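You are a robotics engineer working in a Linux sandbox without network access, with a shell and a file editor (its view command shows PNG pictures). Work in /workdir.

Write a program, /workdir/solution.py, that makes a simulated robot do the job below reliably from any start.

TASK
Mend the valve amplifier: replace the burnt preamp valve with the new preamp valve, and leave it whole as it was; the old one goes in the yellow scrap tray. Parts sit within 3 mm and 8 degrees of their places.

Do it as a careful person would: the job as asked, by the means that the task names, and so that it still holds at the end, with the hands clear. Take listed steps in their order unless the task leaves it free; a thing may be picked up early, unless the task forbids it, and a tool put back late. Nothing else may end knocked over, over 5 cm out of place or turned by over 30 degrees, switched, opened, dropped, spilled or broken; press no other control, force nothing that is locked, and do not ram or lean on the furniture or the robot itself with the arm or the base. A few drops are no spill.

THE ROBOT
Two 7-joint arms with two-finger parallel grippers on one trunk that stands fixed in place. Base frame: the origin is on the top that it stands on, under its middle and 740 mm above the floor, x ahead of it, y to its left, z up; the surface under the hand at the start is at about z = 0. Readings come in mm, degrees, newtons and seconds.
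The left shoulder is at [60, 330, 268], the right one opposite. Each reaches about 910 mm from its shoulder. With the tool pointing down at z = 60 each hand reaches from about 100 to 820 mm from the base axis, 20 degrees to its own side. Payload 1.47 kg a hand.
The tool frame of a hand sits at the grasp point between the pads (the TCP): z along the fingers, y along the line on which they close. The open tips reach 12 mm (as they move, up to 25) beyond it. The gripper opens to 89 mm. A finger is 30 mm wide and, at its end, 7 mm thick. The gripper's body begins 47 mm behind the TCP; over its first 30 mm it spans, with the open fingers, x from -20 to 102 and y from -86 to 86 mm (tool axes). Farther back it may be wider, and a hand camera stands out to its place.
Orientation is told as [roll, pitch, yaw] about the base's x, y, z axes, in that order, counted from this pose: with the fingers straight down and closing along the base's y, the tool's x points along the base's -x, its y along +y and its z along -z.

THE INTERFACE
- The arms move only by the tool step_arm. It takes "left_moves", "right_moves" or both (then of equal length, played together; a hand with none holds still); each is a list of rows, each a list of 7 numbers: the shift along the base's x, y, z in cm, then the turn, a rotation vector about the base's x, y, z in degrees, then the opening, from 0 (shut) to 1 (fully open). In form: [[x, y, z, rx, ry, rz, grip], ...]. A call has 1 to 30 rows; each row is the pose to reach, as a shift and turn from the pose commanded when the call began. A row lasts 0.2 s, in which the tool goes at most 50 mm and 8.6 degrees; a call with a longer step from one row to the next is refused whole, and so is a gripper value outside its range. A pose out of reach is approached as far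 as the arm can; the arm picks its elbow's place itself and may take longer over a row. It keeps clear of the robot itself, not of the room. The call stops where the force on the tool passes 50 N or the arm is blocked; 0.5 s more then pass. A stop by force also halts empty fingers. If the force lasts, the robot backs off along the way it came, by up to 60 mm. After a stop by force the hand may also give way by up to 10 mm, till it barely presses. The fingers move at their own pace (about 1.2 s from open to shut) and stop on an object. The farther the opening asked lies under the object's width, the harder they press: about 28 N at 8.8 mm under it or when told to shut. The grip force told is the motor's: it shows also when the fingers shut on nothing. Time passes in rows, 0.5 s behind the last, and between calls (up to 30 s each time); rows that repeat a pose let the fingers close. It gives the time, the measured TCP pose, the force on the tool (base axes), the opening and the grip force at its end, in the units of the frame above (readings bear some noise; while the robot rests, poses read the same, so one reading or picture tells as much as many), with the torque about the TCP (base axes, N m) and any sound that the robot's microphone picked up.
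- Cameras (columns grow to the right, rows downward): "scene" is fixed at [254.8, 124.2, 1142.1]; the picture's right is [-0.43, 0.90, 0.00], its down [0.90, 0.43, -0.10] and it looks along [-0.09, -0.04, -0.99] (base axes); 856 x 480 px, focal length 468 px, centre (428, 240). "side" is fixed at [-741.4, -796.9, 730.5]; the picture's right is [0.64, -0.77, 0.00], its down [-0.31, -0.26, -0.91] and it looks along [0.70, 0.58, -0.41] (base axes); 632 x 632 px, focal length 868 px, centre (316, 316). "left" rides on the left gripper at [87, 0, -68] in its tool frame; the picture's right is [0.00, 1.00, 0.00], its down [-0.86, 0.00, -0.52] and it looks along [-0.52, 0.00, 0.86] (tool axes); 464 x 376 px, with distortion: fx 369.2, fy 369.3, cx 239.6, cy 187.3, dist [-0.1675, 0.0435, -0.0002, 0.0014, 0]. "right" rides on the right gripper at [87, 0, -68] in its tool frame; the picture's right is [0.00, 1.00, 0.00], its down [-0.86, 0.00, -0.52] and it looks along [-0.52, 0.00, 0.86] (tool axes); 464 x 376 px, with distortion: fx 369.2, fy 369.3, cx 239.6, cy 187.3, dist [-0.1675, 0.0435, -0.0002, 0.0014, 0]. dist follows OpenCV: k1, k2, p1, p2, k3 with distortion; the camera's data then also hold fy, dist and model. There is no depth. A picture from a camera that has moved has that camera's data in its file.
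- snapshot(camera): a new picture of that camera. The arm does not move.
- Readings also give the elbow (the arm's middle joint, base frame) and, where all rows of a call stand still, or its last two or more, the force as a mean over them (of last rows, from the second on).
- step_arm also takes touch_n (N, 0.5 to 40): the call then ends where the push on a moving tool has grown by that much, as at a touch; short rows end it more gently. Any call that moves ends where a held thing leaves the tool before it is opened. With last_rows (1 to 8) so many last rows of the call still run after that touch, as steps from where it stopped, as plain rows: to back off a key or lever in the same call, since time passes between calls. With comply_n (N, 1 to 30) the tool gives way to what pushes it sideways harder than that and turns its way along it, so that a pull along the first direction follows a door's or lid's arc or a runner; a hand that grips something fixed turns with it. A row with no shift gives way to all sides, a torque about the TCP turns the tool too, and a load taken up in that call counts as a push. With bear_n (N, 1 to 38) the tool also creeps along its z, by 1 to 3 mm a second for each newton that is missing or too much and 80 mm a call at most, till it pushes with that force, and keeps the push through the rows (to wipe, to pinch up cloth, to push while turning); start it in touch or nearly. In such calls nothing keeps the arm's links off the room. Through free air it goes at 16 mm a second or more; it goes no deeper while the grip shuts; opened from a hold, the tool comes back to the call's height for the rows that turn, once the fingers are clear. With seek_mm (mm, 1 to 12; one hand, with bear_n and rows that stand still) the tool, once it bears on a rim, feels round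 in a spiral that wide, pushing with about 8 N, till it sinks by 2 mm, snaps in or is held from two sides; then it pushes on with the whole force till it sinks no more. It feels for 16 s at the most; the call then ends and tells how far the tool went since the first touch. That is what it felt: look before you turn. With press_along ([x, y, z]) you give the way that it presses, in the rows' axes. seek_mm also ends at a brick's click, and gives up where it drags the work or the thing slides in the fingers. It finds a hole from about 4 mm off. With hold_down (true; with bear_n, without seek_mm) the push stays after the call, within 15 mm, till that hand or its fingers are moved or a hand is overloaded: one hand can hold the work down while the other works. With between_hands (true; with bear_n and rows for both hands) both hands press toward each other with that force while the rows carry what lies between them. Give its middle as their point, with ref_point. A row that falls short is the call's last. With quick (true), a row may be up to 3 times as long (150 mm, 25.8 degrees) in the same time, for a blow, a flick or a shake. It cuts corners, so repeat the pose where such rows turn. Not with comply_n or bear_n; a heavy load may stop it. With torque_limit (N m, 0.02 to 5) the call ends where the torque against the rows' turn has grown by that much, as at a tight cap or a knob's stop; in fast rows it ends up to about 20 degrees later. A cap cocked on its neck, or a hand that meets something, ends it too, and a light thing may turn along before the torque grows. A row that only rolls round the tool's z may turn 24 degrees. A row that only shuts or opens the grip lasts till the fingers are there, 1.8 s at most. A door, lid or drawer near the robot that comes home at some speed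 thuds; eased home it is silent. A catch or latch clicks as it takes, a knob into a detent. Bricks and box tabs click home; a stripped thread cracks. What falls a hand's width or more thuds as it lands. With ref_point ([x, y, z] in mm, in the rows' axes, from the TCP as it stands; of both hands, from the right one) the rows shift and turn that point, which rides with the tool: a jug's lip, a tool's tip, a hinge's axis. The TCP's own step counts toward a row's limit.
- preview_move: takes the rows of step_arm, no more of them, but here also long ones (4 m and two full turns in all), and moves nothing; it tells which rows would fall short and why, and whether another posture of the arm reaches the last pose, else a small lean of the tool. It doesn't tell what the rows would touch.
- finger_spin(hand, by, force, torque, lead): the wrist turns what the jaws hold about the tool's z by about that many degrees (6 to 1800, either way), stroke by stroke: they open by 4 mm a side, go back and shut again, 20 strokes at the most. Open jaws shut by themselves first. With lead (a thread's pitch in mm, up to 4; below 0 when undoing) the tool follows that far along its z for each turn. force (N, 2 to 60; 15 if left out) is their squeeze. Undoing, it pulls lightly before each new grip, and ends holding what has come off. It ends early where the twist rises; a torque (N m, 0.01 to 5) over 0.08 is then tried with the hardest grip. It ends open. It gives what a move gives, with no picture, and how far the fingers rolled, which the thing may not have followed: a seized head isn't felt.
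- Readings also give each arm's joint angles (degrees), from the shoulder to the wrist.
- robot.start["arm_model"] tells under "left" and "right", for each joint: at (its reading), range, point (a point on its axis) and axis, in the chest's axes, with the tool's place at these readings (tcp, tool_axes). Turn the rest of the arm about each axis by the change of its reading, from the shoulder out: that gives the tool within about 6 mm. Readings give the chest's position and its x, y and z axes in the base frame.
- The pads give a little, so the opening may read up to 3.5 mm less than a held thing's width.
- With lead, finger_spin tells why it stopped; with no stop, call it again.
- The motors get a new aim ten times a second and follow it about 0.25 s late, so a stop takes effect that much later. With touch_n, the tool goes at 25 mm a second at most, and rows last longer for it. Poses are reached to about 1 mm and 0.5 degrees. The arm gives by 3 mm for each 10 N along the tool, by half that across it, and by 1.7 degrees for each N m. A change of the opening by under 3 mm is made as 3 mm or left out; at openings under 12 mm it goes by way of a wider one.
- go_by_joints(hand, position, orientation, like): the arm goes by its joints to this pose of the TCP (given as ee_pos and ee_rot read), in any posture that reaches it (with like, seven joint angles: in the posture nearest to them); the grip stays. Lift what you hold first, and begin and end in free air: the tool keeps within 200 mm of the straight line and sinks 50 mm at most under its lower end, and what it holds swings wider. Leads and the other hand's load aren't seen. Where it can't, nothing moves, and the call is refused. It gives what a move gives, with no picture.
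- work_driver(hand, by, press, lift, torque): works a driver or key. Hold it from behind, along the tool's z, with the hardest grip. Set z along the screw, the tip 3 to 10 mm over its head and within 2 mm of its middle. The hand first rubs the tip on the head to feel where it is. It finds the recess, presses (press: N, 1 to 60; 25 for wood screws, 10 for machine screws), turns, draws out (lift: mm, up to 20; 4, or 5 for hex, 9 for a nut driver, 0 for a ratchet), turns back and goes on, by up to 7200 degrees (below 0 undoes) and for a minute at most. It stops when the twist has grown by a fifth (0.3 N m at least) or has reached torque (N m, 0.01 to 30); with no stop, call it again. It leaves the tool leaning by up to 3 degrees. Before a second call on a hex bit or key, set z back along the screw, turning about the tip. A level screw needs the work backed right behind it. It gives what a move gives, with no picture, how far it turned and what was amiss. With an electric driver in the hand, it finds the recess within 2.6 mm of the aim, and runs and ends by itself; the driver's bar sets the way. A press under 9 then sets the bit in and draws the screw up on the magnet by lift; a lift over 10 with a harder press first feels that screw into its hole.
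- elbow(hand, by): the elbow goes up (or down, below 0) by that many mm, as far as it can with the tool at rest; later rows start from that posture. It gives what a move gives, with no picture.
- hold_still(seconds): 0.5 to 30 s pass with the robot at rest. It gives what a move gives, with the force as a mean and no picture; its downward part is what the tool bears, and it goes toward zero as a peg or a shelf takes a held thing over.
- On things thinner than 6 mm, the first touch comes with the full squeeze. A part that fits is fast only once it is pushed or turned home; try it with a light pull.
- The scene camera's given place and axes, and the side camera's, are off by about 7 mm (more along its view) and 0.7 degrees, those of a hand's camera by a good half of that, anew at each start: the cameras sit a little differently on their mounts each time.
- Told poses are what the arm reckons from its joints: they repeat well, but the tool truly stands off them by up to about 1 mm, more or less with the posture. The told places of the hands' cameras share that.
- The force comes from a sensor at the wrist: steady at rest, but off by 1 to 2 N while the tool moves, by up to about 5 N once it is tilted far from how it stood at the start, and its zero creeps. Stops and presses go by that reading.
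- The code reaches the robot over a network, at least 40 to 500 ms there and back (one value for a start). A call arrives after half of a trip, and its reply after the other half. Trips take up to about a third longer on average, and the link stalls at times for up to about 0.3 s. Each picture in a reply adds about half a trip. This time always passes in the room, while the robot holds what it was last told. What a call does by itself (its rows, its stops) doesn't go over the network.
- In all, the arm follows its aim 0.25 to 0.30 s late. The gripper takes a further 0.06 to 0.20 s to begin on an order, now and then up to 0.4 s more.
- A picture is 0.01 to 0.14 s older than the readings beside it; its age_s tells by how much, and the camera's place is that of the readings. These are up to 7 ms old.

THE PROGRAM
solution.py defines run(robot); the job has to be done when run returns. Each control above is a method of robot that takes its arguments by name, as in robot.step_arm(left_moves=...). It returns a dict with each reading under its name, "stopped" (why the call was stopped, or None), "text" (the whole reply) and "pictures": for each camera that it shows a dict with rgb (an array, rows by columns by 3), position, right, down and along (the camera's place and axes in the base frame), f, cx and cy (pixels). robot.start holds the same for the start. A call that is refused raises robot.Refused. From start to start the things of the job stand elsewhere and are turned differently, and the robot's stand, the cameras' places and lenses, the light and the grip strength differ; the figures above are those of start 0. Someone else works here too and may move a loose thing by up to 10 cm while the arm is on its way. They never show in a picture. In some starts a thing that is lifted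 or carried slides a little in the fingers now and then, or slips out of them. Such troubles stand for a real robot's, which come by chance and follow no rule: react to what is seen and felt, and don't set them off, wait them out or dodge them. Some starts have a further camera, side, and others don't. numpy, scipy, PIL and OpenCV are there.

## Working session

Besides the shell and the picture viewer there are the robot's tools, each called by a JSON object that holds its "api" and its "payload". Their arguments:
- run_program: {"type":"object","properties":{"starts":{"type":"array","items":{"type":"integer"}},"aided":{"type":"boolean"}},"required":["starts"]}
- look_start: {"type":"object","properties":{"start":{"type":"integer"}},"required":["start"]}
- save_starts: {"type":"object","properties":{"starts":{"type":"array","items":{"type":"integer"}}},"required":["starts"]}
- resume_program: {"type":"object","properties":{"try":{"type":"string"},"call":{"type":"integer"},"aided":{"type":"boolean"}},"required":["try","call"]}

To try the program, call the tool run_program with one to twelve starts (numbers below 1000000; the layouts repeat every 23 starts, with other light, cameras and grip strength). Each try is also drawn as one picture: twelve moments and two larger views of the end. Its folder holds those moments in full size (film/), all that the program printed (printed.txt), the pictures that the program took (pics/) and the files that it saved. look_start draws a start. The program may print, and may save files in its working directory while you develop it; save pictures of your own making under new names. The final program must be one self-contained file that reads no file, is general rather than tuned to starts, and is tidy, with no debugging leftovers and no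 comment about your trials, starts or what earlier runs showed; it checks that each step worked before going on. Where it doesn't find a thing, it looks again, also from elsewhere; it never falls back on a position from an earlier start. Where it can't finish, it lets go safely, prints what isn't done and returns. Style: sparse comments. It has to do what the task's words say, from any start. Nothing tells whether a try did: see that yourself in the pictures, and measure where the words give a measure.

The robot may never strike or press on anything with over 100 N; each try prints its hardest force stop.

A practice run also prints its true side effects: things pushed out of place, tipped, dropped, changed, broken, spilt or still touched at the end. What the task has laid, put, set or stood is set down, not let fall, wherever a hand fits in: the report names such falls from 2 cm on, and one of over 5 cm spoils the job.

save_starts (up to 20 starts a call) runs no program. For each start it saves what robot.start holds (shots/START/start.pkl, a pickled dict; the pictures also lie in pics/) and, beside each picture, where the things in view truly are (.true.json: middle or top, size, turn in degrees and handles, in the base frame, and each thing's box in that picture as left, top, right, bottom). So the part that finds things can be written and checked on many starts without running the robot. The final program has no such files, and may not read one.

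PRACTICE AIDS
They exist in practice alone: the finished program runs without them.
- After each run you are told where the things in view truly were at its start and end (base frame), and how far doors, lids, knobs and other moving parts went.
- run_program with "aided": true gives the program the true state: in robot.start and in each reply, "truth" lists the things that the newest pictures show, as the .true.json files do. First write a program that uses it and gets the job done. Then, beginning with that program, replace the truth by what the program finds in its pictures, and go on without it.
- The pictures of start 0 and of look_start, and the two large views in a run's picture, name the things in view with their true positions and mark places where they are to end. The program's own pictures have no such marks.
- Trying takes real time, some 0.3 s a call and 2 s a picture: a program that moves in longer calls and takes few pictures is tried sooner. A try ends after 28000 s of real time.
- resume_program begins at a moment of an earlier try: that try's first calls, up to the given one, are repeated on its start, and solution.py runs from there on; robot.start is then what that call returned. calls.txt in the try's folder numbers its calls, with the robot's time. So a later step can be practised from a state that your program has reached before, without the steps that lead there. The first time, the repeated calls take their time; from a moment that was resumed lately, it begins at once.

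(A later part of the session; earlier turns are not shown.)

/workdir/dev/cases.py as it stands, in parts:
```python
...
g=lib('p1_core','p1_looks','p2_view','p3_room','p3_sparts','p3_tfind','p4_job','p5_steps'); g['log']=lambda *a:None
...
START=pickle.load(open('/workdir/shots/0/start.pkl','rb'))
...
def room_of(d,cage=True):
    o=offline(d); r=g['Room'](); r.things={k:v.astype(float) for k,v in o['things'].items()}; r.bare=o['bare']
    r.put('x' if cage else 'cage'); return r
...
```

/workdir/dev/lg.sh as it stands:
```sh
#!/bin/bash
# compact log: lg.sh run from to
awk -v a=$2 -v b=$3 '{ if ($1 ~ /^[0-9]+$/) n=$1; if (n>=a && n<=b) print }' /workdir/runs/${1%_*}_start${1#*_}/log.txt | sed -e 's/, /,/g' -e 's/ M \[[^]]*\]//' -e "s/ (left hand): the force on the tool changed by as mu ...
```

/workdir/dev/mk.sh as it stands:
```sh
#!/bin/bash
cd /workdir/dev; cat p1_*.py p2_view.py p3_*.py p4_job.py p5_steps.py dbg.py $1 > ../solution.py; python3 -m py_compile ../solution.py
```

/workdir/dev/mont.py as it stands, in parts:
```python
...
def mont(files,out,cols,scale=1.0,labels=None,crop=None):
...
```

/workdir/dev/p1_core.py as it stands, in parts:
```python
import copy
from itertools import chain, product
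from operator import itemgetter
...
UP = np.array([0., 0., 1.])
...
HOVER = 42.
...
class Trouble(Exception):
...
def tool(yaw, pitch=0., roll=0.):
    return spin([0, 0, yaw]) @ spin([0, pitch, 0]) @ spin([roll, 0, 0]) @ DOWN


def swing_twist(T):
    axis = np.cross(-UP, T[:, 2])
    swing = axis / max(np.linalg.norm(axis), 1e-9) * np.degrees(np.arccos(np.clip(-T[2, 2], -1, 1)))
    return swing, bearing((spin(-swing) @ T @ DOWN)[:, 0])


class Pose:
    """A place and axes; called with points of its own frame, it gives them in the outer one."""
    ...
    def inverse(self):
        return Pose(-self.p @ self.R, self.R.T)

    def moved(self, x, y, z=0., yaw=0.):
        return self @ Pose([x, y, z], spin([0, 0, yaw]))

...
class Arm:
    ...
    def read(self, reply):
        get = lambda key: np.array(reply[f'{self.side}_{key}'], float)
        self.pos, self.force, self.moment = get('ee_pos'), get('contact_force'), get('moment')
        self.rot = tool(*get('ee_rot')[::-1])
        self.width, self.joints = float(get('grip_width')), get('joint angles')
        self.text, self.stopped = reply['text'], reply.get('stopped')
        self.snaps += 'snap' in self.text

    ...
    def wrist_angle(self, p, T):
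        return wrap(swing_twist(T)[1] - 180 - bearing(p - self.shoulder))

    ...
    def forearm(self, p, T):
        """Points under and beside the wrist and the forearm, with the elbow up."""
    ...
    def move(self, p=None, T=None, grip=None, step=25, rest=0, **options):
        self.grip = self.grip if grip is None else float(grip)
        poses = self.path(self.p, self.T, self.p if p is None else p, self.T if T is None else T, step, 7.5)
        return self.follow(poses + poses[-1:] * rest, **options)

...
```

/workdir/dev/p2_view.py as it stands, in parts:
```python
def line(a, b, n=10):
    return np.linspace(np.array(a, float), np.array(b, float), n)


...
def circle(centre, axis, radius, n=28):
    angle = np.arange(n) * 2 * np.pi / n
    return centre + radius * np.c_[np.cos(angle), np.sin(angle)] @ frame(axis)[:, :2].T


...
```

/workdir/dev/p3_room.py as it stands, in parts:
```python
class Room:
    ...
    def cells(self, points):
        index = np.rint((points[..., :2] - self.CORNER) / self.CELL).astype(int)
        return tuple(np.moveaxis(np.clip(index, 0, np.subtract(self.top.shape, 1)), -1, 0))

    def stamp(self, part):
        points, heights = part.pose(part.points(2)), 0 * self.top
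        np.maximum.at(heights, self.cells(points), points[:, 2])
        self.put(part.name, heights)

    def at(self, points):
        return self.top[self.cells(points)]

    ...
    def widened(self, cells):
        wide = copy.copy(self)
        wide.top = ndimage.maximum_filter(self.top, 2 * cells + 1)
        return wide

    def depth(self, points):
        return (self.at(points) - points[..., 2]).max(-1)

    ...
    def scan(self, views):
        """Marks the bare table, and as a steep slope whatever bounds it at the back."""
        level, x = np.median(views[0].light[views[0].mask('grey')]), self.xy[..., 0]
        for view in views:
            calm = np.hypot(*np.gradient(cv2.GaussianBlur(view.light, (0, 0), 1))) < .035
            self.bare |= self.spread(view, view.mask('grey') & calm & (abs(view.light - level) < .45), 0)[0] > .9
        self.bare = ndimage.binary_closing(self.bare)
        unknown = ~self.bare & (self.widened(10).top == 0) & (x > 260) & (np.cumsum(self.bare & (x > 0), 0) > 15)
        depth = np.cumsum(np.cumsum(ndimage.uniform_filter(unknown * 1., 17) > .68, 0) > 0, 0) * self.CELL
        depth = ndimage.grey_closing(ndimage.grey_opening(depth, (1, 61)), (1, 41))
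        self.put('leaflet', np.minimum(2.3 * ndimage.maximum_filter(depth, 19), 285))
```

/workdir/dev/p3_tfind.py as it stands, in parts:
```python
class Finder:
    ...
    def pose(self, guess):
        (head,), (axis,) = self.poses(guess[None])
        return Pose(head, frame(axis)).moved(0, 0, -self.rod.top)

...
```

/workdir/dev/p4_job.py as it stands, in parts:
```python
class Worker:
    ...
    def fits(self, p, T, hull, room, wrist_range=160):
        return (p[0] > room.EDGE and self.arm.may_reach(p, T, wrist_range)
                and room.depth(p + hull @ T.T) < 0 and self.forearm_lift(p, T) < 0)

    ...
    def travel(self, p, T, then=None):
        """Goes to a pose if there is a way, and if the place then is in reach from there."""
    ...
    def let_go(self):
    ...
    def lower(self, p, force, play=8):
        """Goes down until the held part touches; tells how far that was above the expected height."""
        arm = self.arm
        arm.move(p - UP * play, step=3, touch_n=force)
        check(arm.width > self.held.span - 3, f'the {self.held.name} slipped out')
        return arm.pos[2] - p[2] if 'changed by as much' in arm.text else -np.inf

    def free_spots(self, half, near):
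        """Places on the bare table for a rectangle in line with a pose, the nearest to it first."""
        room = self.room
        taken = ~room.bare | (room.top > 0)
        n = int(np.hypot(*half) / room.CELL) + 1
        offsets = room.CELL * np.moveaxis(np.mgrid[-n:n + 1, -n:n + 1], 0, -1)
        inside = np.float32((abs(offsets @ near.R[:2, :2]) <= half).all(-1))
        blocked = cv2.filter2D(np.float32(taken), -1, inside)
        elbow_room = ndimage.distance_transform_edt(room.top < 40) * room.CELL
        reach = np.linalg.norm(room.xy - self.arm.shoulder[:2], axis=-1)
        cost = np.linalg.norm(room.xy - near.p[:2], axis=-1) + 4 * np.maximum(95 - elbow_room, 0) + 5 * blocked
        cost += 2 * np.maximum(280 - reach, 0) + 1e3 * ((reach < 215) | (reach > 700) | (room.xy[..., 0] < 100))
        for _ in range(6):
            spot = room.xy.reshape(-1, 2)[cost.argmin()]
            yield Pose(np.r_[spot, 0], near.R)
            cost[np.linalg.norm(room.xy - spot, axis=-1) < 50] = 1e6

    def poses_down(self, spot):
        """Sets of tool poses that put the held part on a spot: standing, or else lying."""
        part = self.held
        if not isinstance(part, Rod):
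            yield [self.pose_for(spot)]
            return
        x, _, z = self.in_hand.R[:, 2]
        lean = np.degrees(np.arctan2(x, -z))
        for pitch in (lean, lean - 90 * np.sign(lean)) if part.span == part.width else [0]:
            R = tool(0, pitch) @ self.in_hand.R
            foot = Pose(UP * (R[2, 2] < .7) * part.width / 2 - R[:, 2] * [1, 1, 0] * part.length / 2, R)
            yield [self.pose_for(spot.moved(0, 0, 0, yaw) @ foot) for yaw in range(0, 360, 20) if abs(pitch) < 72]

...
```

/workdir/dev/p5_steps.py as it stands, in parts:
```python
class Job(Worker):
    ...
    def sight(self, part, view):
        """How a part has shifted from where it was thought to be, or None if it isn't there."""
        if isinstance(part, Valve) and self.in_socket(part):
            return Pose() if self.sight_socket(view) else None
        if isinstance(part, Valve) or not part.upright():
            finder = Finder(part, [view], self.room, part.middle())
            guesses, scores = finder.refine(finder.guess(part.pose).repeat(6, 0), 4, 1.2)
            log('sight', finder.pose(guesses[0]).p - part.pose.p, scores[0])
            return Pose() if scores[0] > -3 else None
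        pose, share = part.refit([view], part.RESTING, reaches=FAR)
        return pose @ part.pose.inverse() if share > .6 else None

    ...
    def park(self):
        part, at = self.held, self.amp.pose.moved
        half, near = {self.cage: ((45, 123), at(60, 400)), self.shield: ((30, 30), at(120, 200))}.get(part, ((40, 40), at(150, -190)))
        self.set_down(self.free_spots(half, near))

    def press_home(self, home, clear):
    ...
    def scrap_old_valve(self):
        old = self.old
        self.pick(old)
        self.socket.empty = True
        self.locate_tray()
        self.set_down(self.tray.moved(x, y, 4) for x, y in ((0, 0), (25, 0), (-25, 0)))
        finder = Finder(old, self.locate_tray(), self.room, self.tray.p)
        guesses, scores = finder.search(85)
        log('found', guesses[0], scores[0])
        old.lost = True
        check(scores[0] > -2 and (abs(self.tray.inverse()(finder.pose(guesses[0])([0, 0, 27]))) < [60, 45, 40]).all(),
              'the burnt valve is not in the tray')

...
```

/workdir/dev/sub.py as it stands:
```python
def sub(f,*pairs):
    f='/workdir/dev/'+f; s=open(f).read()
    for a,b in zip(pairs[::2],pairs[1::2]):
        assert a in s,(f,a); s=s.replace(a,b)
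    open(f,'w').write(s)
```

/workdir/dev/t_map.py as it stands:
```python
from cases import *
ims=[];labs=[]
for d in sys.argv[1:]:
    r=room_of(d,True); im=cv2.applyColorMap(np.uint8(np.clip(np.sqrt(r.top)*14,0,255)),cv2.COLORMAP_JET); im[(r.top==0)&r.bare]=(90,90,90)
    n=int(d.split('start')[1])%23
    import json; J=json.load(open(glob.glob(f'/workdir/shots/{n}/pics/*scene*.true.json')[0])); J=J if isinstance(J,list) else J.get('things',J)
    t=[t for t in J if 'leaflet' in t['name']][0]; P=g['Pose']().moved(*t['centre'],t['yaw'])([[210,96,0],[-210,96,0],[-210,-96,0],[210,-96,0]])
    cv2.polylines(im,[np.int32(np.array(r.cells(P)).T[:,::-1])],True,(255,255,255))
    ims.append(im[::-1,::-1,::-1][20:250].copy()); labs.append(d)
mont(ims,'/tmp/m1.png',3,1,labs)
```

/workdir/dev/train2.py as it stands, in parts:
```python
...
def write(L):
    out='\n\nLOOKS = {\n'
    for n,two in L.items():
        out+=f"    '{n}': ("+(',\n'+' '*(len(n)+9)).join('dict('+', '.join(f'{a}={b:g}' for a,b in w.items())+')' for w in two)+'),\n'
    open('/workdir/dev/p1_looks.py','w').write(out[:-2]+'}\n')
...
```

```bash
cd /workdir/dev && rm -f /tmp/cache_*.pkl; cat > t_up.py <<'E'
from cases import *
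globals().update({k:v for k,v in g.items() if k!='log'})
import time
ims=[];labs=[]
for d in sys.argv[2:]:
    job=Job(types.SimpleNamespace(start=START)); room=job.room=room_of(d,False)
    ay=room.xy[room.things['amplifier']>125][:,1].max()-10
    job.amp.pose=Pose([135,ay,0])
    for part,half,near in ((job.cage,(45,123),(60,400)),(job.shield,(30,30),(120,200))):
        part.pose=next(job.free_spots(half,job.amp.pose.moved(*near))); room.stamp(part)
    im=cv2.applyColorMap(np.uint8(np.clip(np.sqrt(room.top)*14,0,255)),cv2.COLORMAP_JET); im[(room.top==0)&room.bare]=(90,90,90)
    hull=job.hull(35,1); wide=room.widened(int(sys.argv[1])); n=0
    for x,y in product(range(100,460,40),range(-400,800,40)):
        if (~room.bare|(room.top>0))[room.cells(np.array([x,y,0])+circle(0,UP,25))].any(): continue
        for yaw in range(0,360,15):
            T=tool(yaw,68); p=np.array([x,y,32.])-T[:,2]*21*[1,1,0]
            w=job.arm.wrist_angle(p,T)
            if abs(w)>60 and job.fits(p,T,hull,room) and wide.depth(job.arm.forearm(p,T))<0:
                a,b=np.array(room.cells(np.array([p,p-T[:,2]*35]))).T[:,::-1]; cv2.line(im,tuple(a),tuple(b),(255,255,255) if abs(w)>80 else (0,255,255)); n+=1
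    ims.append(im[::-1,::-1,::-1][20:250].copy()); labs.append(f'{d} {n}')
mont(ims,'/tmp/m1.png',3,1,labs)
E
OMP_NUM_THREADS=1 python3 t_up.py 8 024_start41 024_start28 024_start27 020_start19 020_start2 012_start0 014_start30 013_start11 013_start9
```

```text
(no output)
```

View /tmp/m1.png

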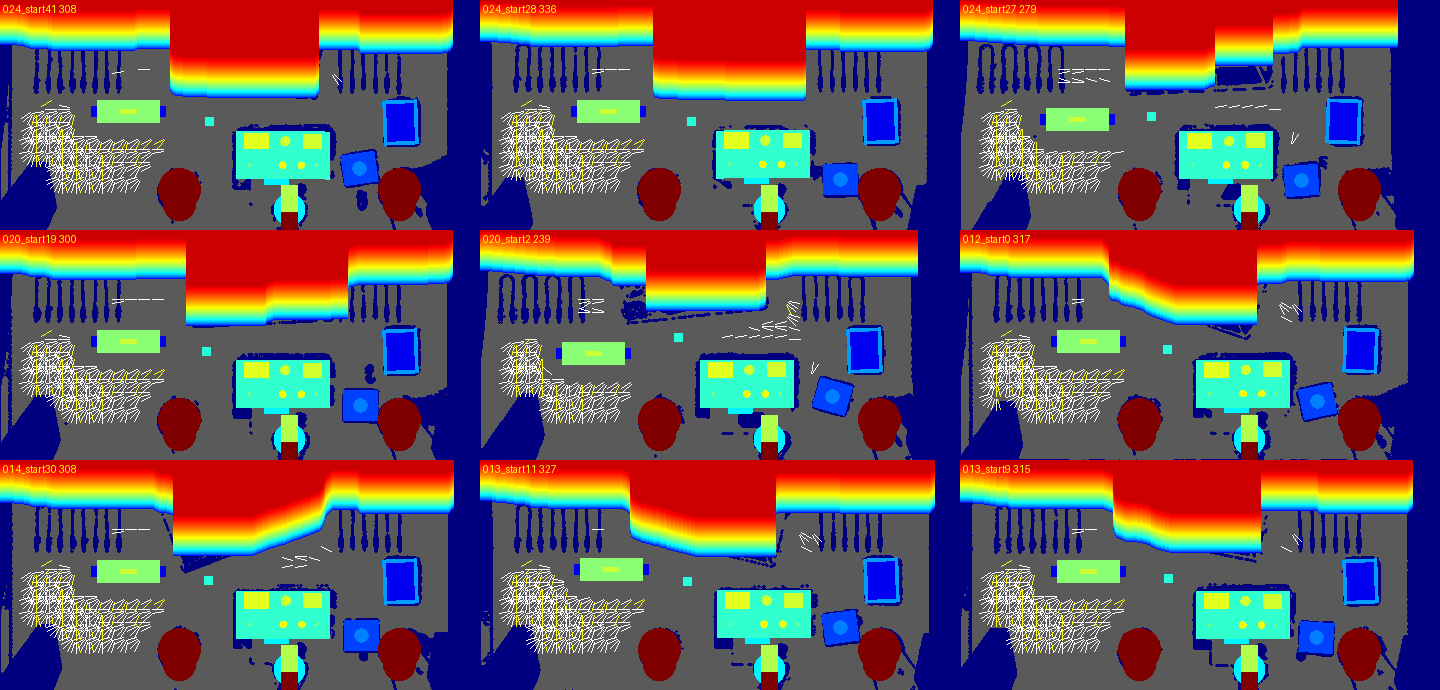

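```bash
cd /workdir/dev && python3 - <<'E'
from sub import sub
sub('p3_room.py',"unknown * 1., 17) > .68","unknown * 1., 15) > .6","(1, 61)), (1, 41))","(1, 15)), (1, 41))","maximum_filter(depth, 19)","maximum_filter(depth, 15)")
E
rm -f /tmp/cache_*.pkl; OMP_NUM_THREADS=1 python3 t_map.py 024_start41 024_start28 024_start27 024_start29 023_start26 023_start31 020_start19 020_start2 012_start0 013_start11 014_start30 014_start44 019_start60 019_start62 019_start65
```

```text
(no output)
```

View /tmp/m1.png

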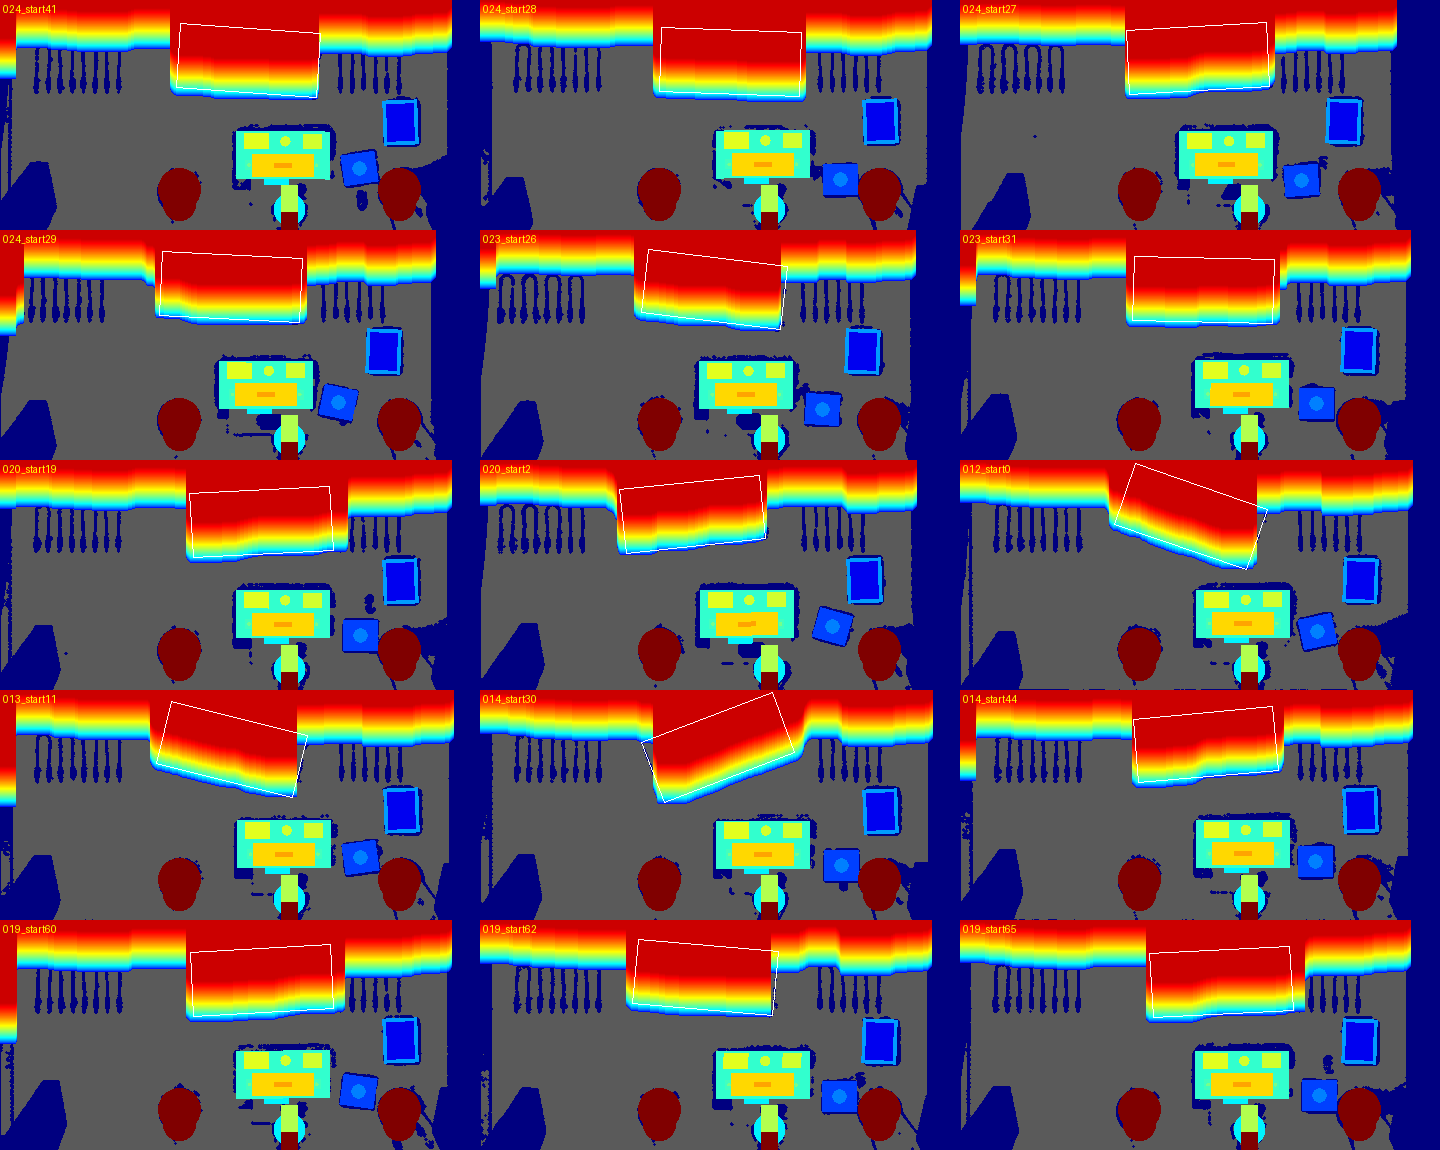

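```bash
cd /workdir/dev && python3 - <<'E'
from sub import sub
s=open('p4_job.py').read()
i=s.index('    def poses_down(self')
s=s[:i]+'''    def ways_down(self, hull, stand):
        """Tool poses that put the held part on the origin, turned every way: one list for standing, one for lying."""
        part = self.held
        if not isinstance(part, Rod):
            return [[self.in_hand.inverse()]]
        x, _, z = self.in_hand.R[:, 2]
        lean, ways = np.degrees(np.arctan2(x, -z)), []
        pitches = [lean, lean - 90 * np.sign(lean)] if part.span == part.width else [0]
        for pitch in pitches if stand else sorted(pitches, key=abs):
            R = tool(0, pitch) @ self.in_hand.R
            lying = R[2, 2] < .7
            hand = Pose(UP * lying * part.width / 2 - R[:, 2] * [1, 1, 0] * part.length / 2, R) @ self.in_hand.inverse()
            hand.p[2] += lying * np.clip(.5 - hand(hull)[:, 2].min(), 0, 14)
            ways.append([Pose().moved(0, 0, 0, yaw) @ hand for yaw in range(0, 360, 15) if abs(pitch) < 72])
        return ways

    def set_down(self, spots, stand=True):
        arm, part, wide = self.arm, self.held, self.room.widened(8)
        hull, now = self.hull(part.span + 14, 1), arm.wrist_angle(arm.p, arm.T)
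        for hands, spot in product(self.ways_down(hull, stand), spots):
            options = []
            for p, T in (((spot @ hand).p, (spot @ hand).R) for hand in hands):
                wrist, steep = arm.wrist_angle(p, T), T[2, 2] > -.85
                # A steeply tilted hand has to point across the arm, or the elbow swings out.
                if self.fits(p, T, hull, self.room) and not (steep and (abs(wrist) < 80 or wide.depth(arm.forearm(p, T)) > 0)):
                    options.append((abs(abs(wrist) - 115) if steep else abs(wrist - now) + abs(wrist) / 2, steep, p, T))
            for _, steep, p, T in sorted(options, key=itemgetter(0))[:5]:
                if steep and not (self.travel(p + UP * 230, tool(swing_twist(T)[1])) and self.travel(p + UP * 200, T, then=p)):
                    continue
                if self.travel(p + UP * 16, T, then=p):
                    if abs(self.lower(p, 2)) < 10:
                        return self.let_go()
                    arm.move(p + UP * HOVER)
                    break
        raise Trouble(f'there is no place for the {part.name}')
'''
open('p4_job.py','w').write(s)
sub('p4_job.py',"for _ in range(6):\n            spot = room","for _ in range(10):\n            spot = room")
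sub('p5_steps.py',"""        part, at = self.held, self.amp.pose.moved
        half, near = {self.cage: ((45, 123), at(60, 400)), self.shield: ((30, 30), at(120, 200))}.get(part, ((40, 40), at(150, -190)))
        self.set_down(self.free_spots(half, near))
""","""        places = {self.cage: ((45, 123), (60, 400)), self.shield: ((30, 30), (120, 200))}
        half, near = places.get(self.held, ((40, 40), (150, -190)))
        if self.in_hand.R[2, 2] > -.9:
            half, near = (45, 45), (30, 630)
        self.set_down(self.free_spots(half, self.amp.pose.moved(*near)))
""","self.set_down(self.tray.moved(x, y, 4) for x, y in ((0, 0), (25, 0), (-25, 0)))","self.set_down([self.tray.moved(x, 0, 4) for x in (0, 25, -25)], stand=False)",
"return Pose() if scores[0] > -3 else None","return Pose() if scores[0] > -6 else None")
sub('p1_core.py',"from itertools import chain, product","from itertools import product")
E
grep -n "chain" p*.py; ./mk.sh ""
```

```text
(no output)
```

{"api": "run_program", "payload": {"starts": [41,28,42], "aided": true}}

```text
start 41: the program ran to its end; ended at 383 s after 224 calls; force stops 0; side effects: none; picture: runs/025_start41/film.png
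truly, at the start (base frame, mm): new preamp valve middle [35.0, -217.0, 10.0], turned 95.0 degrees; valve cage middle [135.0, 20.0, 115.0], turned -90.0 degrees; yellow scrap tray top [265.0, -332.0, 4.0], turned 90.0 degrees; amplifier leaflet middle [447.0, 123.0, 133.0], turned -94.0 degrees; valve amplifier middle [158.0, 20.0, 59.0], turned -90.0 degrees; blue mini plug middle [374.0, -292.0, 5.0], turned 90.0 degrees; blue mini plug middle [374.0, -328.0, 5.0], turned 90.0 degrees; blue mini plug middle [374.0, -258.0, 5.0], turned 90.0 degrees; blue mini plug middle [374.0, -222.0, 5.0], turned 90.0 degrees; yellow scrap tray middle [265.0, -332.0, 13.0], turned -90.0 degrees; blue mini plug middle [374.0, -152.0, 5.0], turned 90.0 degrees; blue harness lead middle [449.0, -309.0, 2.0]; blue mini plug middle [374.0, -188.0, 5.0], turned 90.0 degrees; blue harness lead middle [449.0, -239.0, 2.0]; blue harness lead middle [449.0, -169.0, 2.0]; spare valve board middle [126.0, -211.0, 11.0], turned -80.0 degrees
truly, at the end (base frame, mm): new preamp valve middle [135.0, 76.0, 89.0], turned -91.0 degrees; valve cage middle [135.0, 20.0, 115.0], turned -90.0 degrees; burnt preamp valve middle [267.0, -333.0, 31.0], turned -118.0 degrees; yellow scrap tray top [265.0, -332.0, 4.0], turned 90.0 degrees; valve amplifier middle [158.0, 20.0, 59.0], turned -90.0 degrees; spare valve board middle [126.0, -211.0, 11.0], turned -80.0 degrees; amplifier leaflet middle [447.0, 123.0, 133.0], turned -94.0 degrees; blue mini plug middle [374.0, -152.0, 5.0], turned 90.0 degrees; blue mini plug middle [374.0, -188.0, 5.0], turned 90.0 degrees
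The amplifier is mended.

start 28: the program ran to its end; ended at 544 s after 309 calls; force stops 0; side effects: none; picture: runs/025_start28/film.png
truly, at the start (base frame, mm): new preamp valve middle [112.0, -139.0, 24.0], turned 14.0 degrees; power valve middle [135.0, 20.0, 100.0], turned -90.0 degrees; rectifier valve middle [135.0, -36.0, 96.0], turned -90.0 degrees; valve shield middle [135.0, 76.0, 89.0], turned -90.0 degrees; valve cage middle [135.0, 20.0, 115.0], turned -90.0 degrees; yellow scrap tray top [265.0, -332.0, 4.0], turned 90.0 degrees; amplifier leaflet middle [443.0, 118.0, 133.0], turned -92.0 degrees; blue mini plug middle [374.0, -292.0, 5.0], turned 90.0 degrees; blue mini plug middle [374.0, -258.0, 5.0], turned 90.0 degrees; blue mini plug middle [374.0, -328.0, 5.0], turned 90.0 degrees; blue mini plug middle [374.0, -222.0, 5.0], turned 90.0 degrees; blue mini plug middle [374.0, -188.0, 5.0], turned 90.0 degrees; blue harness lead middle [449.0, -309.0, 2.0]; yellow scrap tray middle [265.0, -332.0, 13.0], turned -90.0 degrees; blue harness lead middle [449.0, -239.0, 2.0]; blue mini plug middle [374.0, -152.0, 5.0], turned 90.0 degrees
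truly, at the end (base frame, mm): new preamp valve middle [135.0, 76.0, 89.0], turned -88.0 degrees; power valve middle [135.0, 20.0, 100.0], turned -90.0 degrees; rectifier valve middle [135.0, -36.0, 96.0], turned -90.0 degrees; valve shield middle [135.0, 76.0, 89.0], turned -144.0 degrees; valve cage middle [135.0, 20.0, 115.0], turned -90.0 degrees; burnt preamp valve middle [264.0, -331.0, 31.0], turned -118.0 degrees; yellow scrap tray top [265.0, -332.0, 4.0], turned 90.0 degrees; valve amplifier middle [158.0, 20.0, 59.0], turned -90.0 degrees; spare valve board middle [88.0, -213.0, 11.0], turned -89.0 degrees; amplifier leaflet middle [443.0, 118.0, 133.0], turned -92.0 degrees; blue mini plug middle [374.0, -152.0, 5.0], turned 90.0 degrees; blue mini plug middle [374.0, -188.0, 5.0], turned 90.0 degrees
Trouble: the new valve is out of reach.
The amplifier is mended.

start 42: the program ran to its end; ended at 497 s after 241 calls; force stops 0; side effects: none; picture: runs/025_start42/film.png
truly, at the start (base frame, mm): new preamp valve middle [195.0, -240.0, 10.0], turned 97.0 degrees; power valve middle [135.0, 20.0, 100.0], turned -90.0 degrees; rectifier valve middle [135.0, -36.0, 96.0], turned -90.0 degrees; valve shield middle [135.0, 76.0, 89.0], turned -90.0 degrees; valve cage middle [135.0, 20.0, 115.0], turned -90.0 degrees; yellow scrap tray top [265.0, -332.0, 4.0], turned 90.0 degrees; amplifier leaflet middle [443.0, 84.0, 133.0], turned -87.0 degrees; valve amplifier middle [158.0, 20.0, 59.0], turned -90.0 degrees; blue mini plug middle [374.0, -292.0, 5.0], turned 90.0 degrees; blue mini plug middle [374.0, -258.0, 5.0], turned 90.0 degrees; blue mini plug middle [374.0, -152.0, 5.0], turned 90.0 degrees; blue mini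 plug middle [374.0, -328.0, 5.0], turned 90.0 degrees; blue mini plug middle [374.0, -222.0, 5.0], turned 90.0 degrees; blue mini plug middle [374.0, -188.0, 5.0], turned 90.0 degrees; blue harness lead middle [449.0, -309.0, 2.0]; blue harness lead middle [449.0, -239.0, 2.0]
truly, at the end (base frame, mm): new preamp valve middle [135.0, 76.0, 89.0], turned -91.0 degrees; power valve middle [135.0, 20.0, 100.0], turned -90.0 degrees; rectifier valve middle [135.0, -36.0, 96.0], turned -90.0 degrees; valve shield middle [135.0, 76.0, 89.0], turned -95.0 degrees; valve cage middle [135.0, 20.0, 115.0], turned -90.0 degrees; burnt preamp valve middle [268.0, -333.0, 31.0], turned -149.0 degrees; yellow scrap tray top [265.0, -332.0, 4.0], turned 90.0 degrees; valve amplifier middle [158.0, 20.0, 59.0], turned -90.0 degrees; amplifier leaflet middle [443.0, 84.0, 133.0], turned -87.0 degrees; spare valve board middle [102.0, -213.0, 11.0], turned -91.0 degrees; blue mini plug middle [374.0, -152.0, 5.0], turned 90.0 degrees; blue mini plug middle [374.0, -188.0, 5.0], turned 90.0 degrees
Trouble: the cage did not come up.
Trouble: the arm was stopped on its way.
The amplifier is mended.
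```

```bash
cd /workdir/dev && grep -c leant /workdir/runs/025_*/log.txt; ./lg.sh 025_42 95 200 330 | grep -v " snap " | grep -v "^[0-9]* [0-9.]* \[[^]]*\] \[-\?0\.[0-9],-\?0\.[0-9],[^]]*\] F [^]]*\] w 50" | cut -c1-300
```

```text
/workdir/runs/025_start28/log.txt:0
/workdir/runs/025_start41/log.txt:0
/workdir/runs/025_start42/log.txt:0
97 192.4 [188.8,-255.3,124.4] [-0.2,-0.1,75.1] F [0.1,0.0,0.2] w 51.3 J [77,30,0,92,0,56,-27]  
100 198.7 [183.4,-225.5,124.7] [0.0,-0.2,-44.9] F [-0.3,0.1,0.1] w 51.3 J [59,26,20,101,-11,54,-140]  
found [ 207.09 -238.22    0.      8.82   90.  ] 2.7 | T [195.0,-240.0,10.0] 97.0 90
102 207.2 [183.5,-225.5,124.5] [0.0,-0.2,-44.9] F [-0.3,0.2,0.0] w 39.3 J [59,26,20,101,-11,54,-140]  
104 213.6 [242.6,-186.6,89.4] [14.3,-5.4,118.6] F [0.0,0.3,0.3] w 39.3 J [65,27,0,104,18,54,-6]  
105 216.9 [199.0,-239.4,73.7] [-0.1,-21.8,-170.9] F [-0.2,0.4,0.1] w 39.3 J [75,36,-7,93,30,59,60]  
grasp 96.88 39 [ 199.3  -239.43   31.83] [ -32.69   -2.52 -168.17]
sight [-0.96  0.29  0.  ] -0.49 | T [195.0,-240.0,10.0] 97.0 90
107 219.1 [199.0,-239.4,73.9] [-0.1,-21.8,-171.0] F [-0.2,0.5,0.3] w 39.3 J [75,36,-7,93,30,59,60]  
108 222.1 [198.9,-239.1,31.7] [-0.1,-21.8,-171.0] F [0.0,0.6,0.3] w 39.3 J [74,40,-6,93,31,55,58] {'touch_n': 4} 
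109 224.1 [199.0,-239.1,31.8] [-0.1,-21.8,-171.0] F [0.0,0.6,0.3] w 20.4 J [74,40,-6,93,31,55,58]  
110 227.2 [199.0,-239.3,62.0] [-0.1,-21.8,-171.0] F [0.0,0.5,0.2] w 20.4 J [76,37,-8,93,31,58,59]  
112 234.0 [221.1,171.5,161.8] [4.9,-11.2,164.2] F [-0.2,0.2,0.0] w 20.4 J [59,-42,-21,161,-5,67,30]  
113 239.6 [150.4,665.6,261.9] [0.3,0.0,135.3] F [-0.4,-0.1,0.2] w 20.4 J [32,-92,-48,127,-63,123,-57]  
114 240.8 [150.2,665.4,262.1] [0.2,0.0,135.4] F [-0.2,-0.2,0.1] w 20.4 J [32,-92,-48,127,-63,123,-57]  
115 elbo l t 242.4 [150.0,665.8,261.7] [0.1,0.0,135.4] F [-0.1,0.2,0.1] w 20.4 J [12,-67,-55,130,-50,99,-71] {'by': 120} 
117 246.3 [149.6,666.2,231.2] [-0.3,67.9,134.8] F [0.4,-1.2,-0.4] w 20.4 J [16,-94,-80,111,-21,101,-83]  
118 elbo l t 247.9 [149.4,666.3,231.1] [-0.2,67.9,134.9] F [0.5,-1.2,-0.5] w 20.4 J [13,-71,-90,112,-6,96,-100] {'by': 120} 
120 251.7 [149.3,666.6,46.7] [0.3,68.1,135.4] F [0.4,-1.2,-0.5] w 20.4 J [20,-81,-110,111,-21,86,-112]  
121 254.1 [149.8,665.7,31.7] [0.4,68.1,135.4] F [0.1,-1.2,0.2] w 20.4 J [20,-82,-112,110,-22,85,-113] {'touch_n': 2} ["stopped in row 7 TOUCH
122 255.7 [149.8,665.9,31.7] [0.4,68.1,135.4] F [0.4,-1.1,-0.4] w 35.7 J [20,-82,-112,110,-22,85,-113]  
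123 258.0 [149.9,665.7,90.4] [0.4,68.1,135.4] F [0.5,-0.8,-0.6] w 35.7 J [18,-78,-105,113,-18,88,-109]  
124 259.7 [150.0,665.8,90.2] [0.4,68.1,135.4] F [0.3,-0.8,-0.5] w 51.6 J [18,-78,-105,113,-18,88,-109]  
125 elbo l t 261.4 [150.0,665.9,90.3] [0.3,68.1,135.3] F [0.4,-1.1,-0.4] w 51.6 J [32,-51,-125,113,6,85,-133] {'by': 120} 
127 265.4 [114.6,616.9,141.3] [-0.1,0.1,125.0] F [0.0,0.2,0.1] w 51.6 J [-43,-35,-36,158,-24,54,-114]  
129 elbo l t 267.9 [114.7,617.0,141.3] [-0.1,0.2,125.0] F [0.0,0.1,0.1] w 51.6 J [-63,-29,-16,158,-10,50,-126] {'by': 120} ['left hand out of reach,approached as far as the arm can: row 1']
131 270.9 [182.2,646.1,141.2] [0.1,-0.2,165.1] F [-0.3,0.0,0.4] w 51.6 J [-63,-18,-5,150,-2,47,-81]  
134 276.0 [170.0,668.3,141.2] [0.0,0.1,-104.7] F [-0.3,-0.1,0.2] w 51.6 J [-77,-14,5,147,1,46,1]  
137 281.2 [147.6,655.8,141.4] [0.2,0.0,-14.7] F [-0.1,0.1,0.1] w 51.6 J [-90,-19,15,151,7,47,84]  
found [168.18 648.22   0.    -6.24   0.  ] 0.72 | T [167.0,649.0,27.0] 120.0 0
stripe [0.   0.29 0.28 0.01] 58 | T [167.0,649.0,27.0] 120.0 0
139 289.6 [147.7,655.9,141.4] [0.2,0.0,-14.8] F [-0.1,-0.1,0.2] w 39.6 J [-90,-19,15,151,7,47,84]  
141 295.2 [168.4,648.6,89.5] [0.1,0.0,-148.4] F [-0.2,0.0,0.3] w 39.6 J [-69,-11,-1,154,0,36,-39]  
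grasp 13.99 39 [168.18 648.22  48.  ] [  -0.     -0.   -148.57]
sight [ 0.14 -0.63  0.  ] 2.93 | T [167.0,649.0,27.0] 120.0 0
143 297.5 [168.4,648.6,89.6] [0.1,0.0,-148.4] F [-0.2,-0.1,0.2] w 39.6 J [-69,-11,-1,154,0,36,-39]  
144 300.4 [168.3,648.5,47.8] [0.1,0.0,-148.4] F [-0.4,-0.1,0.2] w 39.6 J [-69,-3,-2,156,0,27,-39] {'touch_n': 4} 
145 302.4 [168.3,648.5,47.9] [0.1,0.0,-148.4] F [-0.3,-0.1,0.2] w 21.3 J [-69,-3,-2,156,0,27,-39]  
stripe [0.83] 0 | T [167.0,648.0,27.0] 120.0 1
refit new valve 1 [-0.42  0.   -0.    0.   -0.    0.2 ] 0.75 | T [167.0,648.0,27.0] 120.0 1
147 306.2 [168.7,648.4,78.3] [0.1,0.0,-148.4] F [-0.1,0.1,0.2] w 21.3 J [-69,-9,-2,155,0,34,-39]  
149 312.6 [224.3,271.4,128.4] [0.1,0.0,72.2] F [-0.1,0.1,0.1] w 21.3 J [6,-68,16,178,16,69,-101]  
150 316.5 [133.5,76.1,152.1] [-0.2,0.0,0.1] F [-0.4,0.5,0.0] w 21.3 J [41,-43,32,161,25,59,-126]  
refit socket 1 [ 0.21  0.11 -0.    0.    0.   -0.  ] 1.0 | T [135.0,76.0,131.0] -92.0 1
stripe [0.92] 0 | T [135.0,76.0,131.0] -92.0 1
refit new valve 1 [-0.   -0.   -0.49  0.   -0.   -0.03] 0.76 | T [135.0,76.0,131.0] -92.0 1
refit new valve 1 [-0.    0.   -0.59  0.   -0.   -0.03] 0.76 | T [135.0,76.0,131.0] -92.0 1
refit new valve 1 [-0.    0.   -0.59  0.   -0.   -0.02] 0.79 | T [135.0,76.0,131.0] -92.0 1
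152 319.6 [133.9,76.3,125.6] [-0.1,0.0,0.2] F [-0.2,-0.1,0.2] w 21.3 J [42,-39,34,164,26,53,-126]  
153 321.6 [133.7,76.5,116.7] [-0.1,0.0,0.2] F [-0.6,0.5,0.7] w 21.3 J [41,-38,36,165,28,51,-127] {'touch_n': 4} ["stopped in row 5 TOUCH
154 324.6 [133.9,75.9,109.2] [0.2,0.0,0.2] F [-3.0,7.2,16.3] w 21.3 J [40,-36,36,165,28,49,-127] {'bear_n': 16} ['heard: snap']
155 326.1 [133.9,76.0,109.2] [0.1,0.0,0.2] F [-1.3,3.0,6.2] w 21.3 J [41,-37,36,165,28,49,-127]  
156 328.1 [133.9,76.0,109.1] [0.1,0.0,0.2] F [-0.2,0.1,0.4] w 34.8 J [41,-37,36,165,28,49,-127]  
157 330.1 [133.7,76.4,149.7] [0.1,0.0,0.2] F [-0.2,0.2,0.3] w 34.8 J [41,-43,32,161,25,59,-126]  
159 332.3 [133.6,76.4,149.7] [0.1,0.0,0.2] F [-0.3,0.2,0.3] w 34.8 J [41,-43,32,161,25,59,-126]  
stripe [0.76] 358 | T [135.0,76.0,89.0] -91.0 0
refit new valve 1 [-0.   -0.    1.66 -0.    0.   -0.24] 0.88 | T [135.0,76.0,89.0] -91.0 0
off [-0.    0.    1.66] -2.24 0.88 | T [135.0,76.0,89.0] -91.0 0
161 336.4 [133.6,76.4,149.6] [0.1,0.0,0.2] F [0.1,0.1,0.2] w 43.5 J [41,-43,32,161,25,59,-126]  
163 340.6 [254.7,237.6,93.5] [0.0,-0.1,45.0] F [-0.2,0.1,0.3] w 43.5 J [12,-44,17,176,16,48,-120]  
grasp 13.68 44 [254.88 237.46  50.7 ] [ 0.   -0.   45.07]
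refit shield 1 [-0.21  0.01 -0.    0.   -0.   -0.  ] 1.0 | T [255.0,238.0,29.0] -45.0 0
165 342.9 [255.9,237.6,92.6] [0.0,-0.1,45.0] F [-0.3,0.0,0.2] w 43.5 J [12,-44,17,176,16,48,-120]  
166 345.9 [255.0,237.2,50.5] [0.0,-0.1,45.0] F [-0.1,0.3,0.4] w 43.5 J [13,-32,18,178,18,33,-120] {'touch_n': 4} 
167 347.7 [255.1,237.2,50.6] [0.0,-0.1,45.0] F [-0.3,0.1,0.4] w 26.1 J [13,-32,18,178,18,33,-120]  
refit shield 1 [ 0.35 -0.11  0.    0.    0.    0.  ] 0.86 | T [255.0,238.0,29.0] -45.0 0
169 351.6 [254.7,237.6,80.7] [-0.1,-0.1,45.0] F [-0.4,0.2,0.0] w 26.1 J [13,-41,17,177,16,44,-120]  
171 355.8 [134.1,75.3,182.3] [0.1,0.1,0.3] F [-0.1,0.4,0.1] w 26.1 J [39,-46,31,157,24,66,-127]  
refit socket 1 [ 0.13 -0.03  0.    0.   -0.    0.  ] 1.0 | T [135.0,76.0,161.0] -95.0 0
refit shield 1 [-0.05 -0.01 -0.35 -0.01  0.17  0.  ] 0.83 | T [135.0,76.0,161.0] -95.0 0
refit shield 1 [ 0.54 -0.04 -0.77 -0.15  0.77  0.  ] 0.83 | T [135.0,76.0,161.0] -95.0 0
refit shield 1 [ 0.53 -0.04 -0.77 -0.16  0.79  0.  ] 0.83 | T [135.0,76.0,161.0] -95.0 0
173 358.2 [135.3,76.3,177.4] [0.2,0.0,0.4] F [-0.1,0.4,0.2] w 26.1 J [39,-46,31,158,24,65,-127]  
174 363.7 [134.7,76.2,111.9] [0.2,0.1,0.4] F [-0.2,0.1,0.5] w 26.1 J [40,-37,36,165,28,50,-127] {'touch_n': 4} 
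175 365.0 [134.9,75.9,111.7] [0.1,0.0,0.4] F [0.0,0.3,1.1] w 26.1 J [40,-37,36,165,28,50,-127] {'touch_n': 4} ["stopped in row 2 TOUCH
176 368.0 [134.8,75.7,110.3] [0.3,0.0,0.4] F [-3.2,8.1,21.2] w 26.1 J [40,-36,36,165,27,49,-126] {'bear_n': 20} ['heard: snap']
177 369.5 [134.7,75.9,110.3] [0.0,-0.1,0.4] F [-0.9,1.9,7.6] w 26.1 J [41,-37,36,165,28,49,-127]  
178 371.5 [134.7,76.0,110.2] [0.0,-0.1,0.4] F [-0.2,0.0,0.4] w 39.6 J [41,-37,36,165,28,49,-127]  
179 373.6 [134.4,77.1,150.7] [0.0,-0.1,0.4] F [0.0,0.1,0.0] w 39.6 J [41,-43,32,161,25,59,-126]  
refit shield 1 [ 0.03 -0.31  0.49 -0.    0.    0.  ] 1.0 | T [135.0,76.0,89.0] -95.0 0
off [ 0.03 -0.31  0.49] 0.0 1.0 | T [135.0,76.0,89.0] -95.0 0
181 375.7 [134.3,77.1,150.5] [0.0,-0.1,0.4] F [-0.1,0.3,0.2] w 29.7 J [41,-43,32,161,25,59,-126]  
183 380.8 [288.2,491.7,157.1] [0.1,0.1,90.2] F [-0.1,0.2,0.3] w 29.7 J [-23,-34,-11,159,-7,54,-118]  
grasp 0.05 30 [288.53 492.13 115.7 ] [ 0.   -0.   90.07]
refit cage 1 [-0.37  0.04 -0.   -0.   -0.    0.45] 0.98 | T [288.0,492.0,55.0] -90.0 0
185 383.2 [288.8,491.6,158.2] [0.0,0.0,90.6] F [-0.1,0.3,0.4] w 29.7 J [-23,-34,-11,159,-7,55,-118]  
186 386.2 [288.2,492.1,114.9] [0.1,0.0,90.6] F [0.3,0.3,0.3] w 29.7 J [-23,-28,-12,163,-8,45,-118] {'touch_n': 4} 
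187 387.9 [288.2,492.1,115.1] [0.0,0.0,90.6] F [-0.2,0.5,0.2] w 12.0 J [-23,-28,-12,163,-8,45,-118]  
refit cage 1 [ 0.23 -0.07  0.    0.   -0.   -0.06] 0.7 | T [288.0,492.0,55.0] -89.0 0
189 392.6 [287.7,492.1,189.3] [0.0,0.0,90.6] F [-0.2,0.0,0.0] w 0.0 J [-24,-37,-10,155,-7,61,-118]  ['stopped in row 15 (left hand): the held thing left the tool; the commanded pose is now the measured one']
TROUBLE the cage did not come up | T [288.0,485.0,55.0] -90.0 0
190 395.2 [287.8,491.8,259.7] [0.0,0.0,90.6] F [-0.3,0.3,-0.2] w 0.0 J [-23,-40,-9,145,-6,74,-118]  
192 398.4 [206.4,481.2,396.6] [0.1,0.0,80.1] F [0.2,0.4,0.3] w 0.0 J [-21,-50,-11,127,-9,102,-131]  
195 401.7 [314.0,392.0,370.8] [-0.1,0.1,105.1] F [0.0,0.4,0.2] w 0.0 J [-27,-41,8,128,5,93,-95]  
198 407.0 [387.2,518.4,370.9] [0.0,-0.2,-164.9] F [0.0,0.2,0.2] w 0.0 J [-51,-19,17,112,5,86,-20]  
refit cage 3 [ 0.83 -1.34 -0.04 -0.   -0.   -1.72] 0.86 | T [288.0,485.0,55.0] -90.0 0
200 410.4 [387.1,518.3,370.8] [0.0,-0.2,-165.0] F [-0.1,0.3,0.3] w 30.0 J [-51,-19,17,112,5,86,-20]  
```

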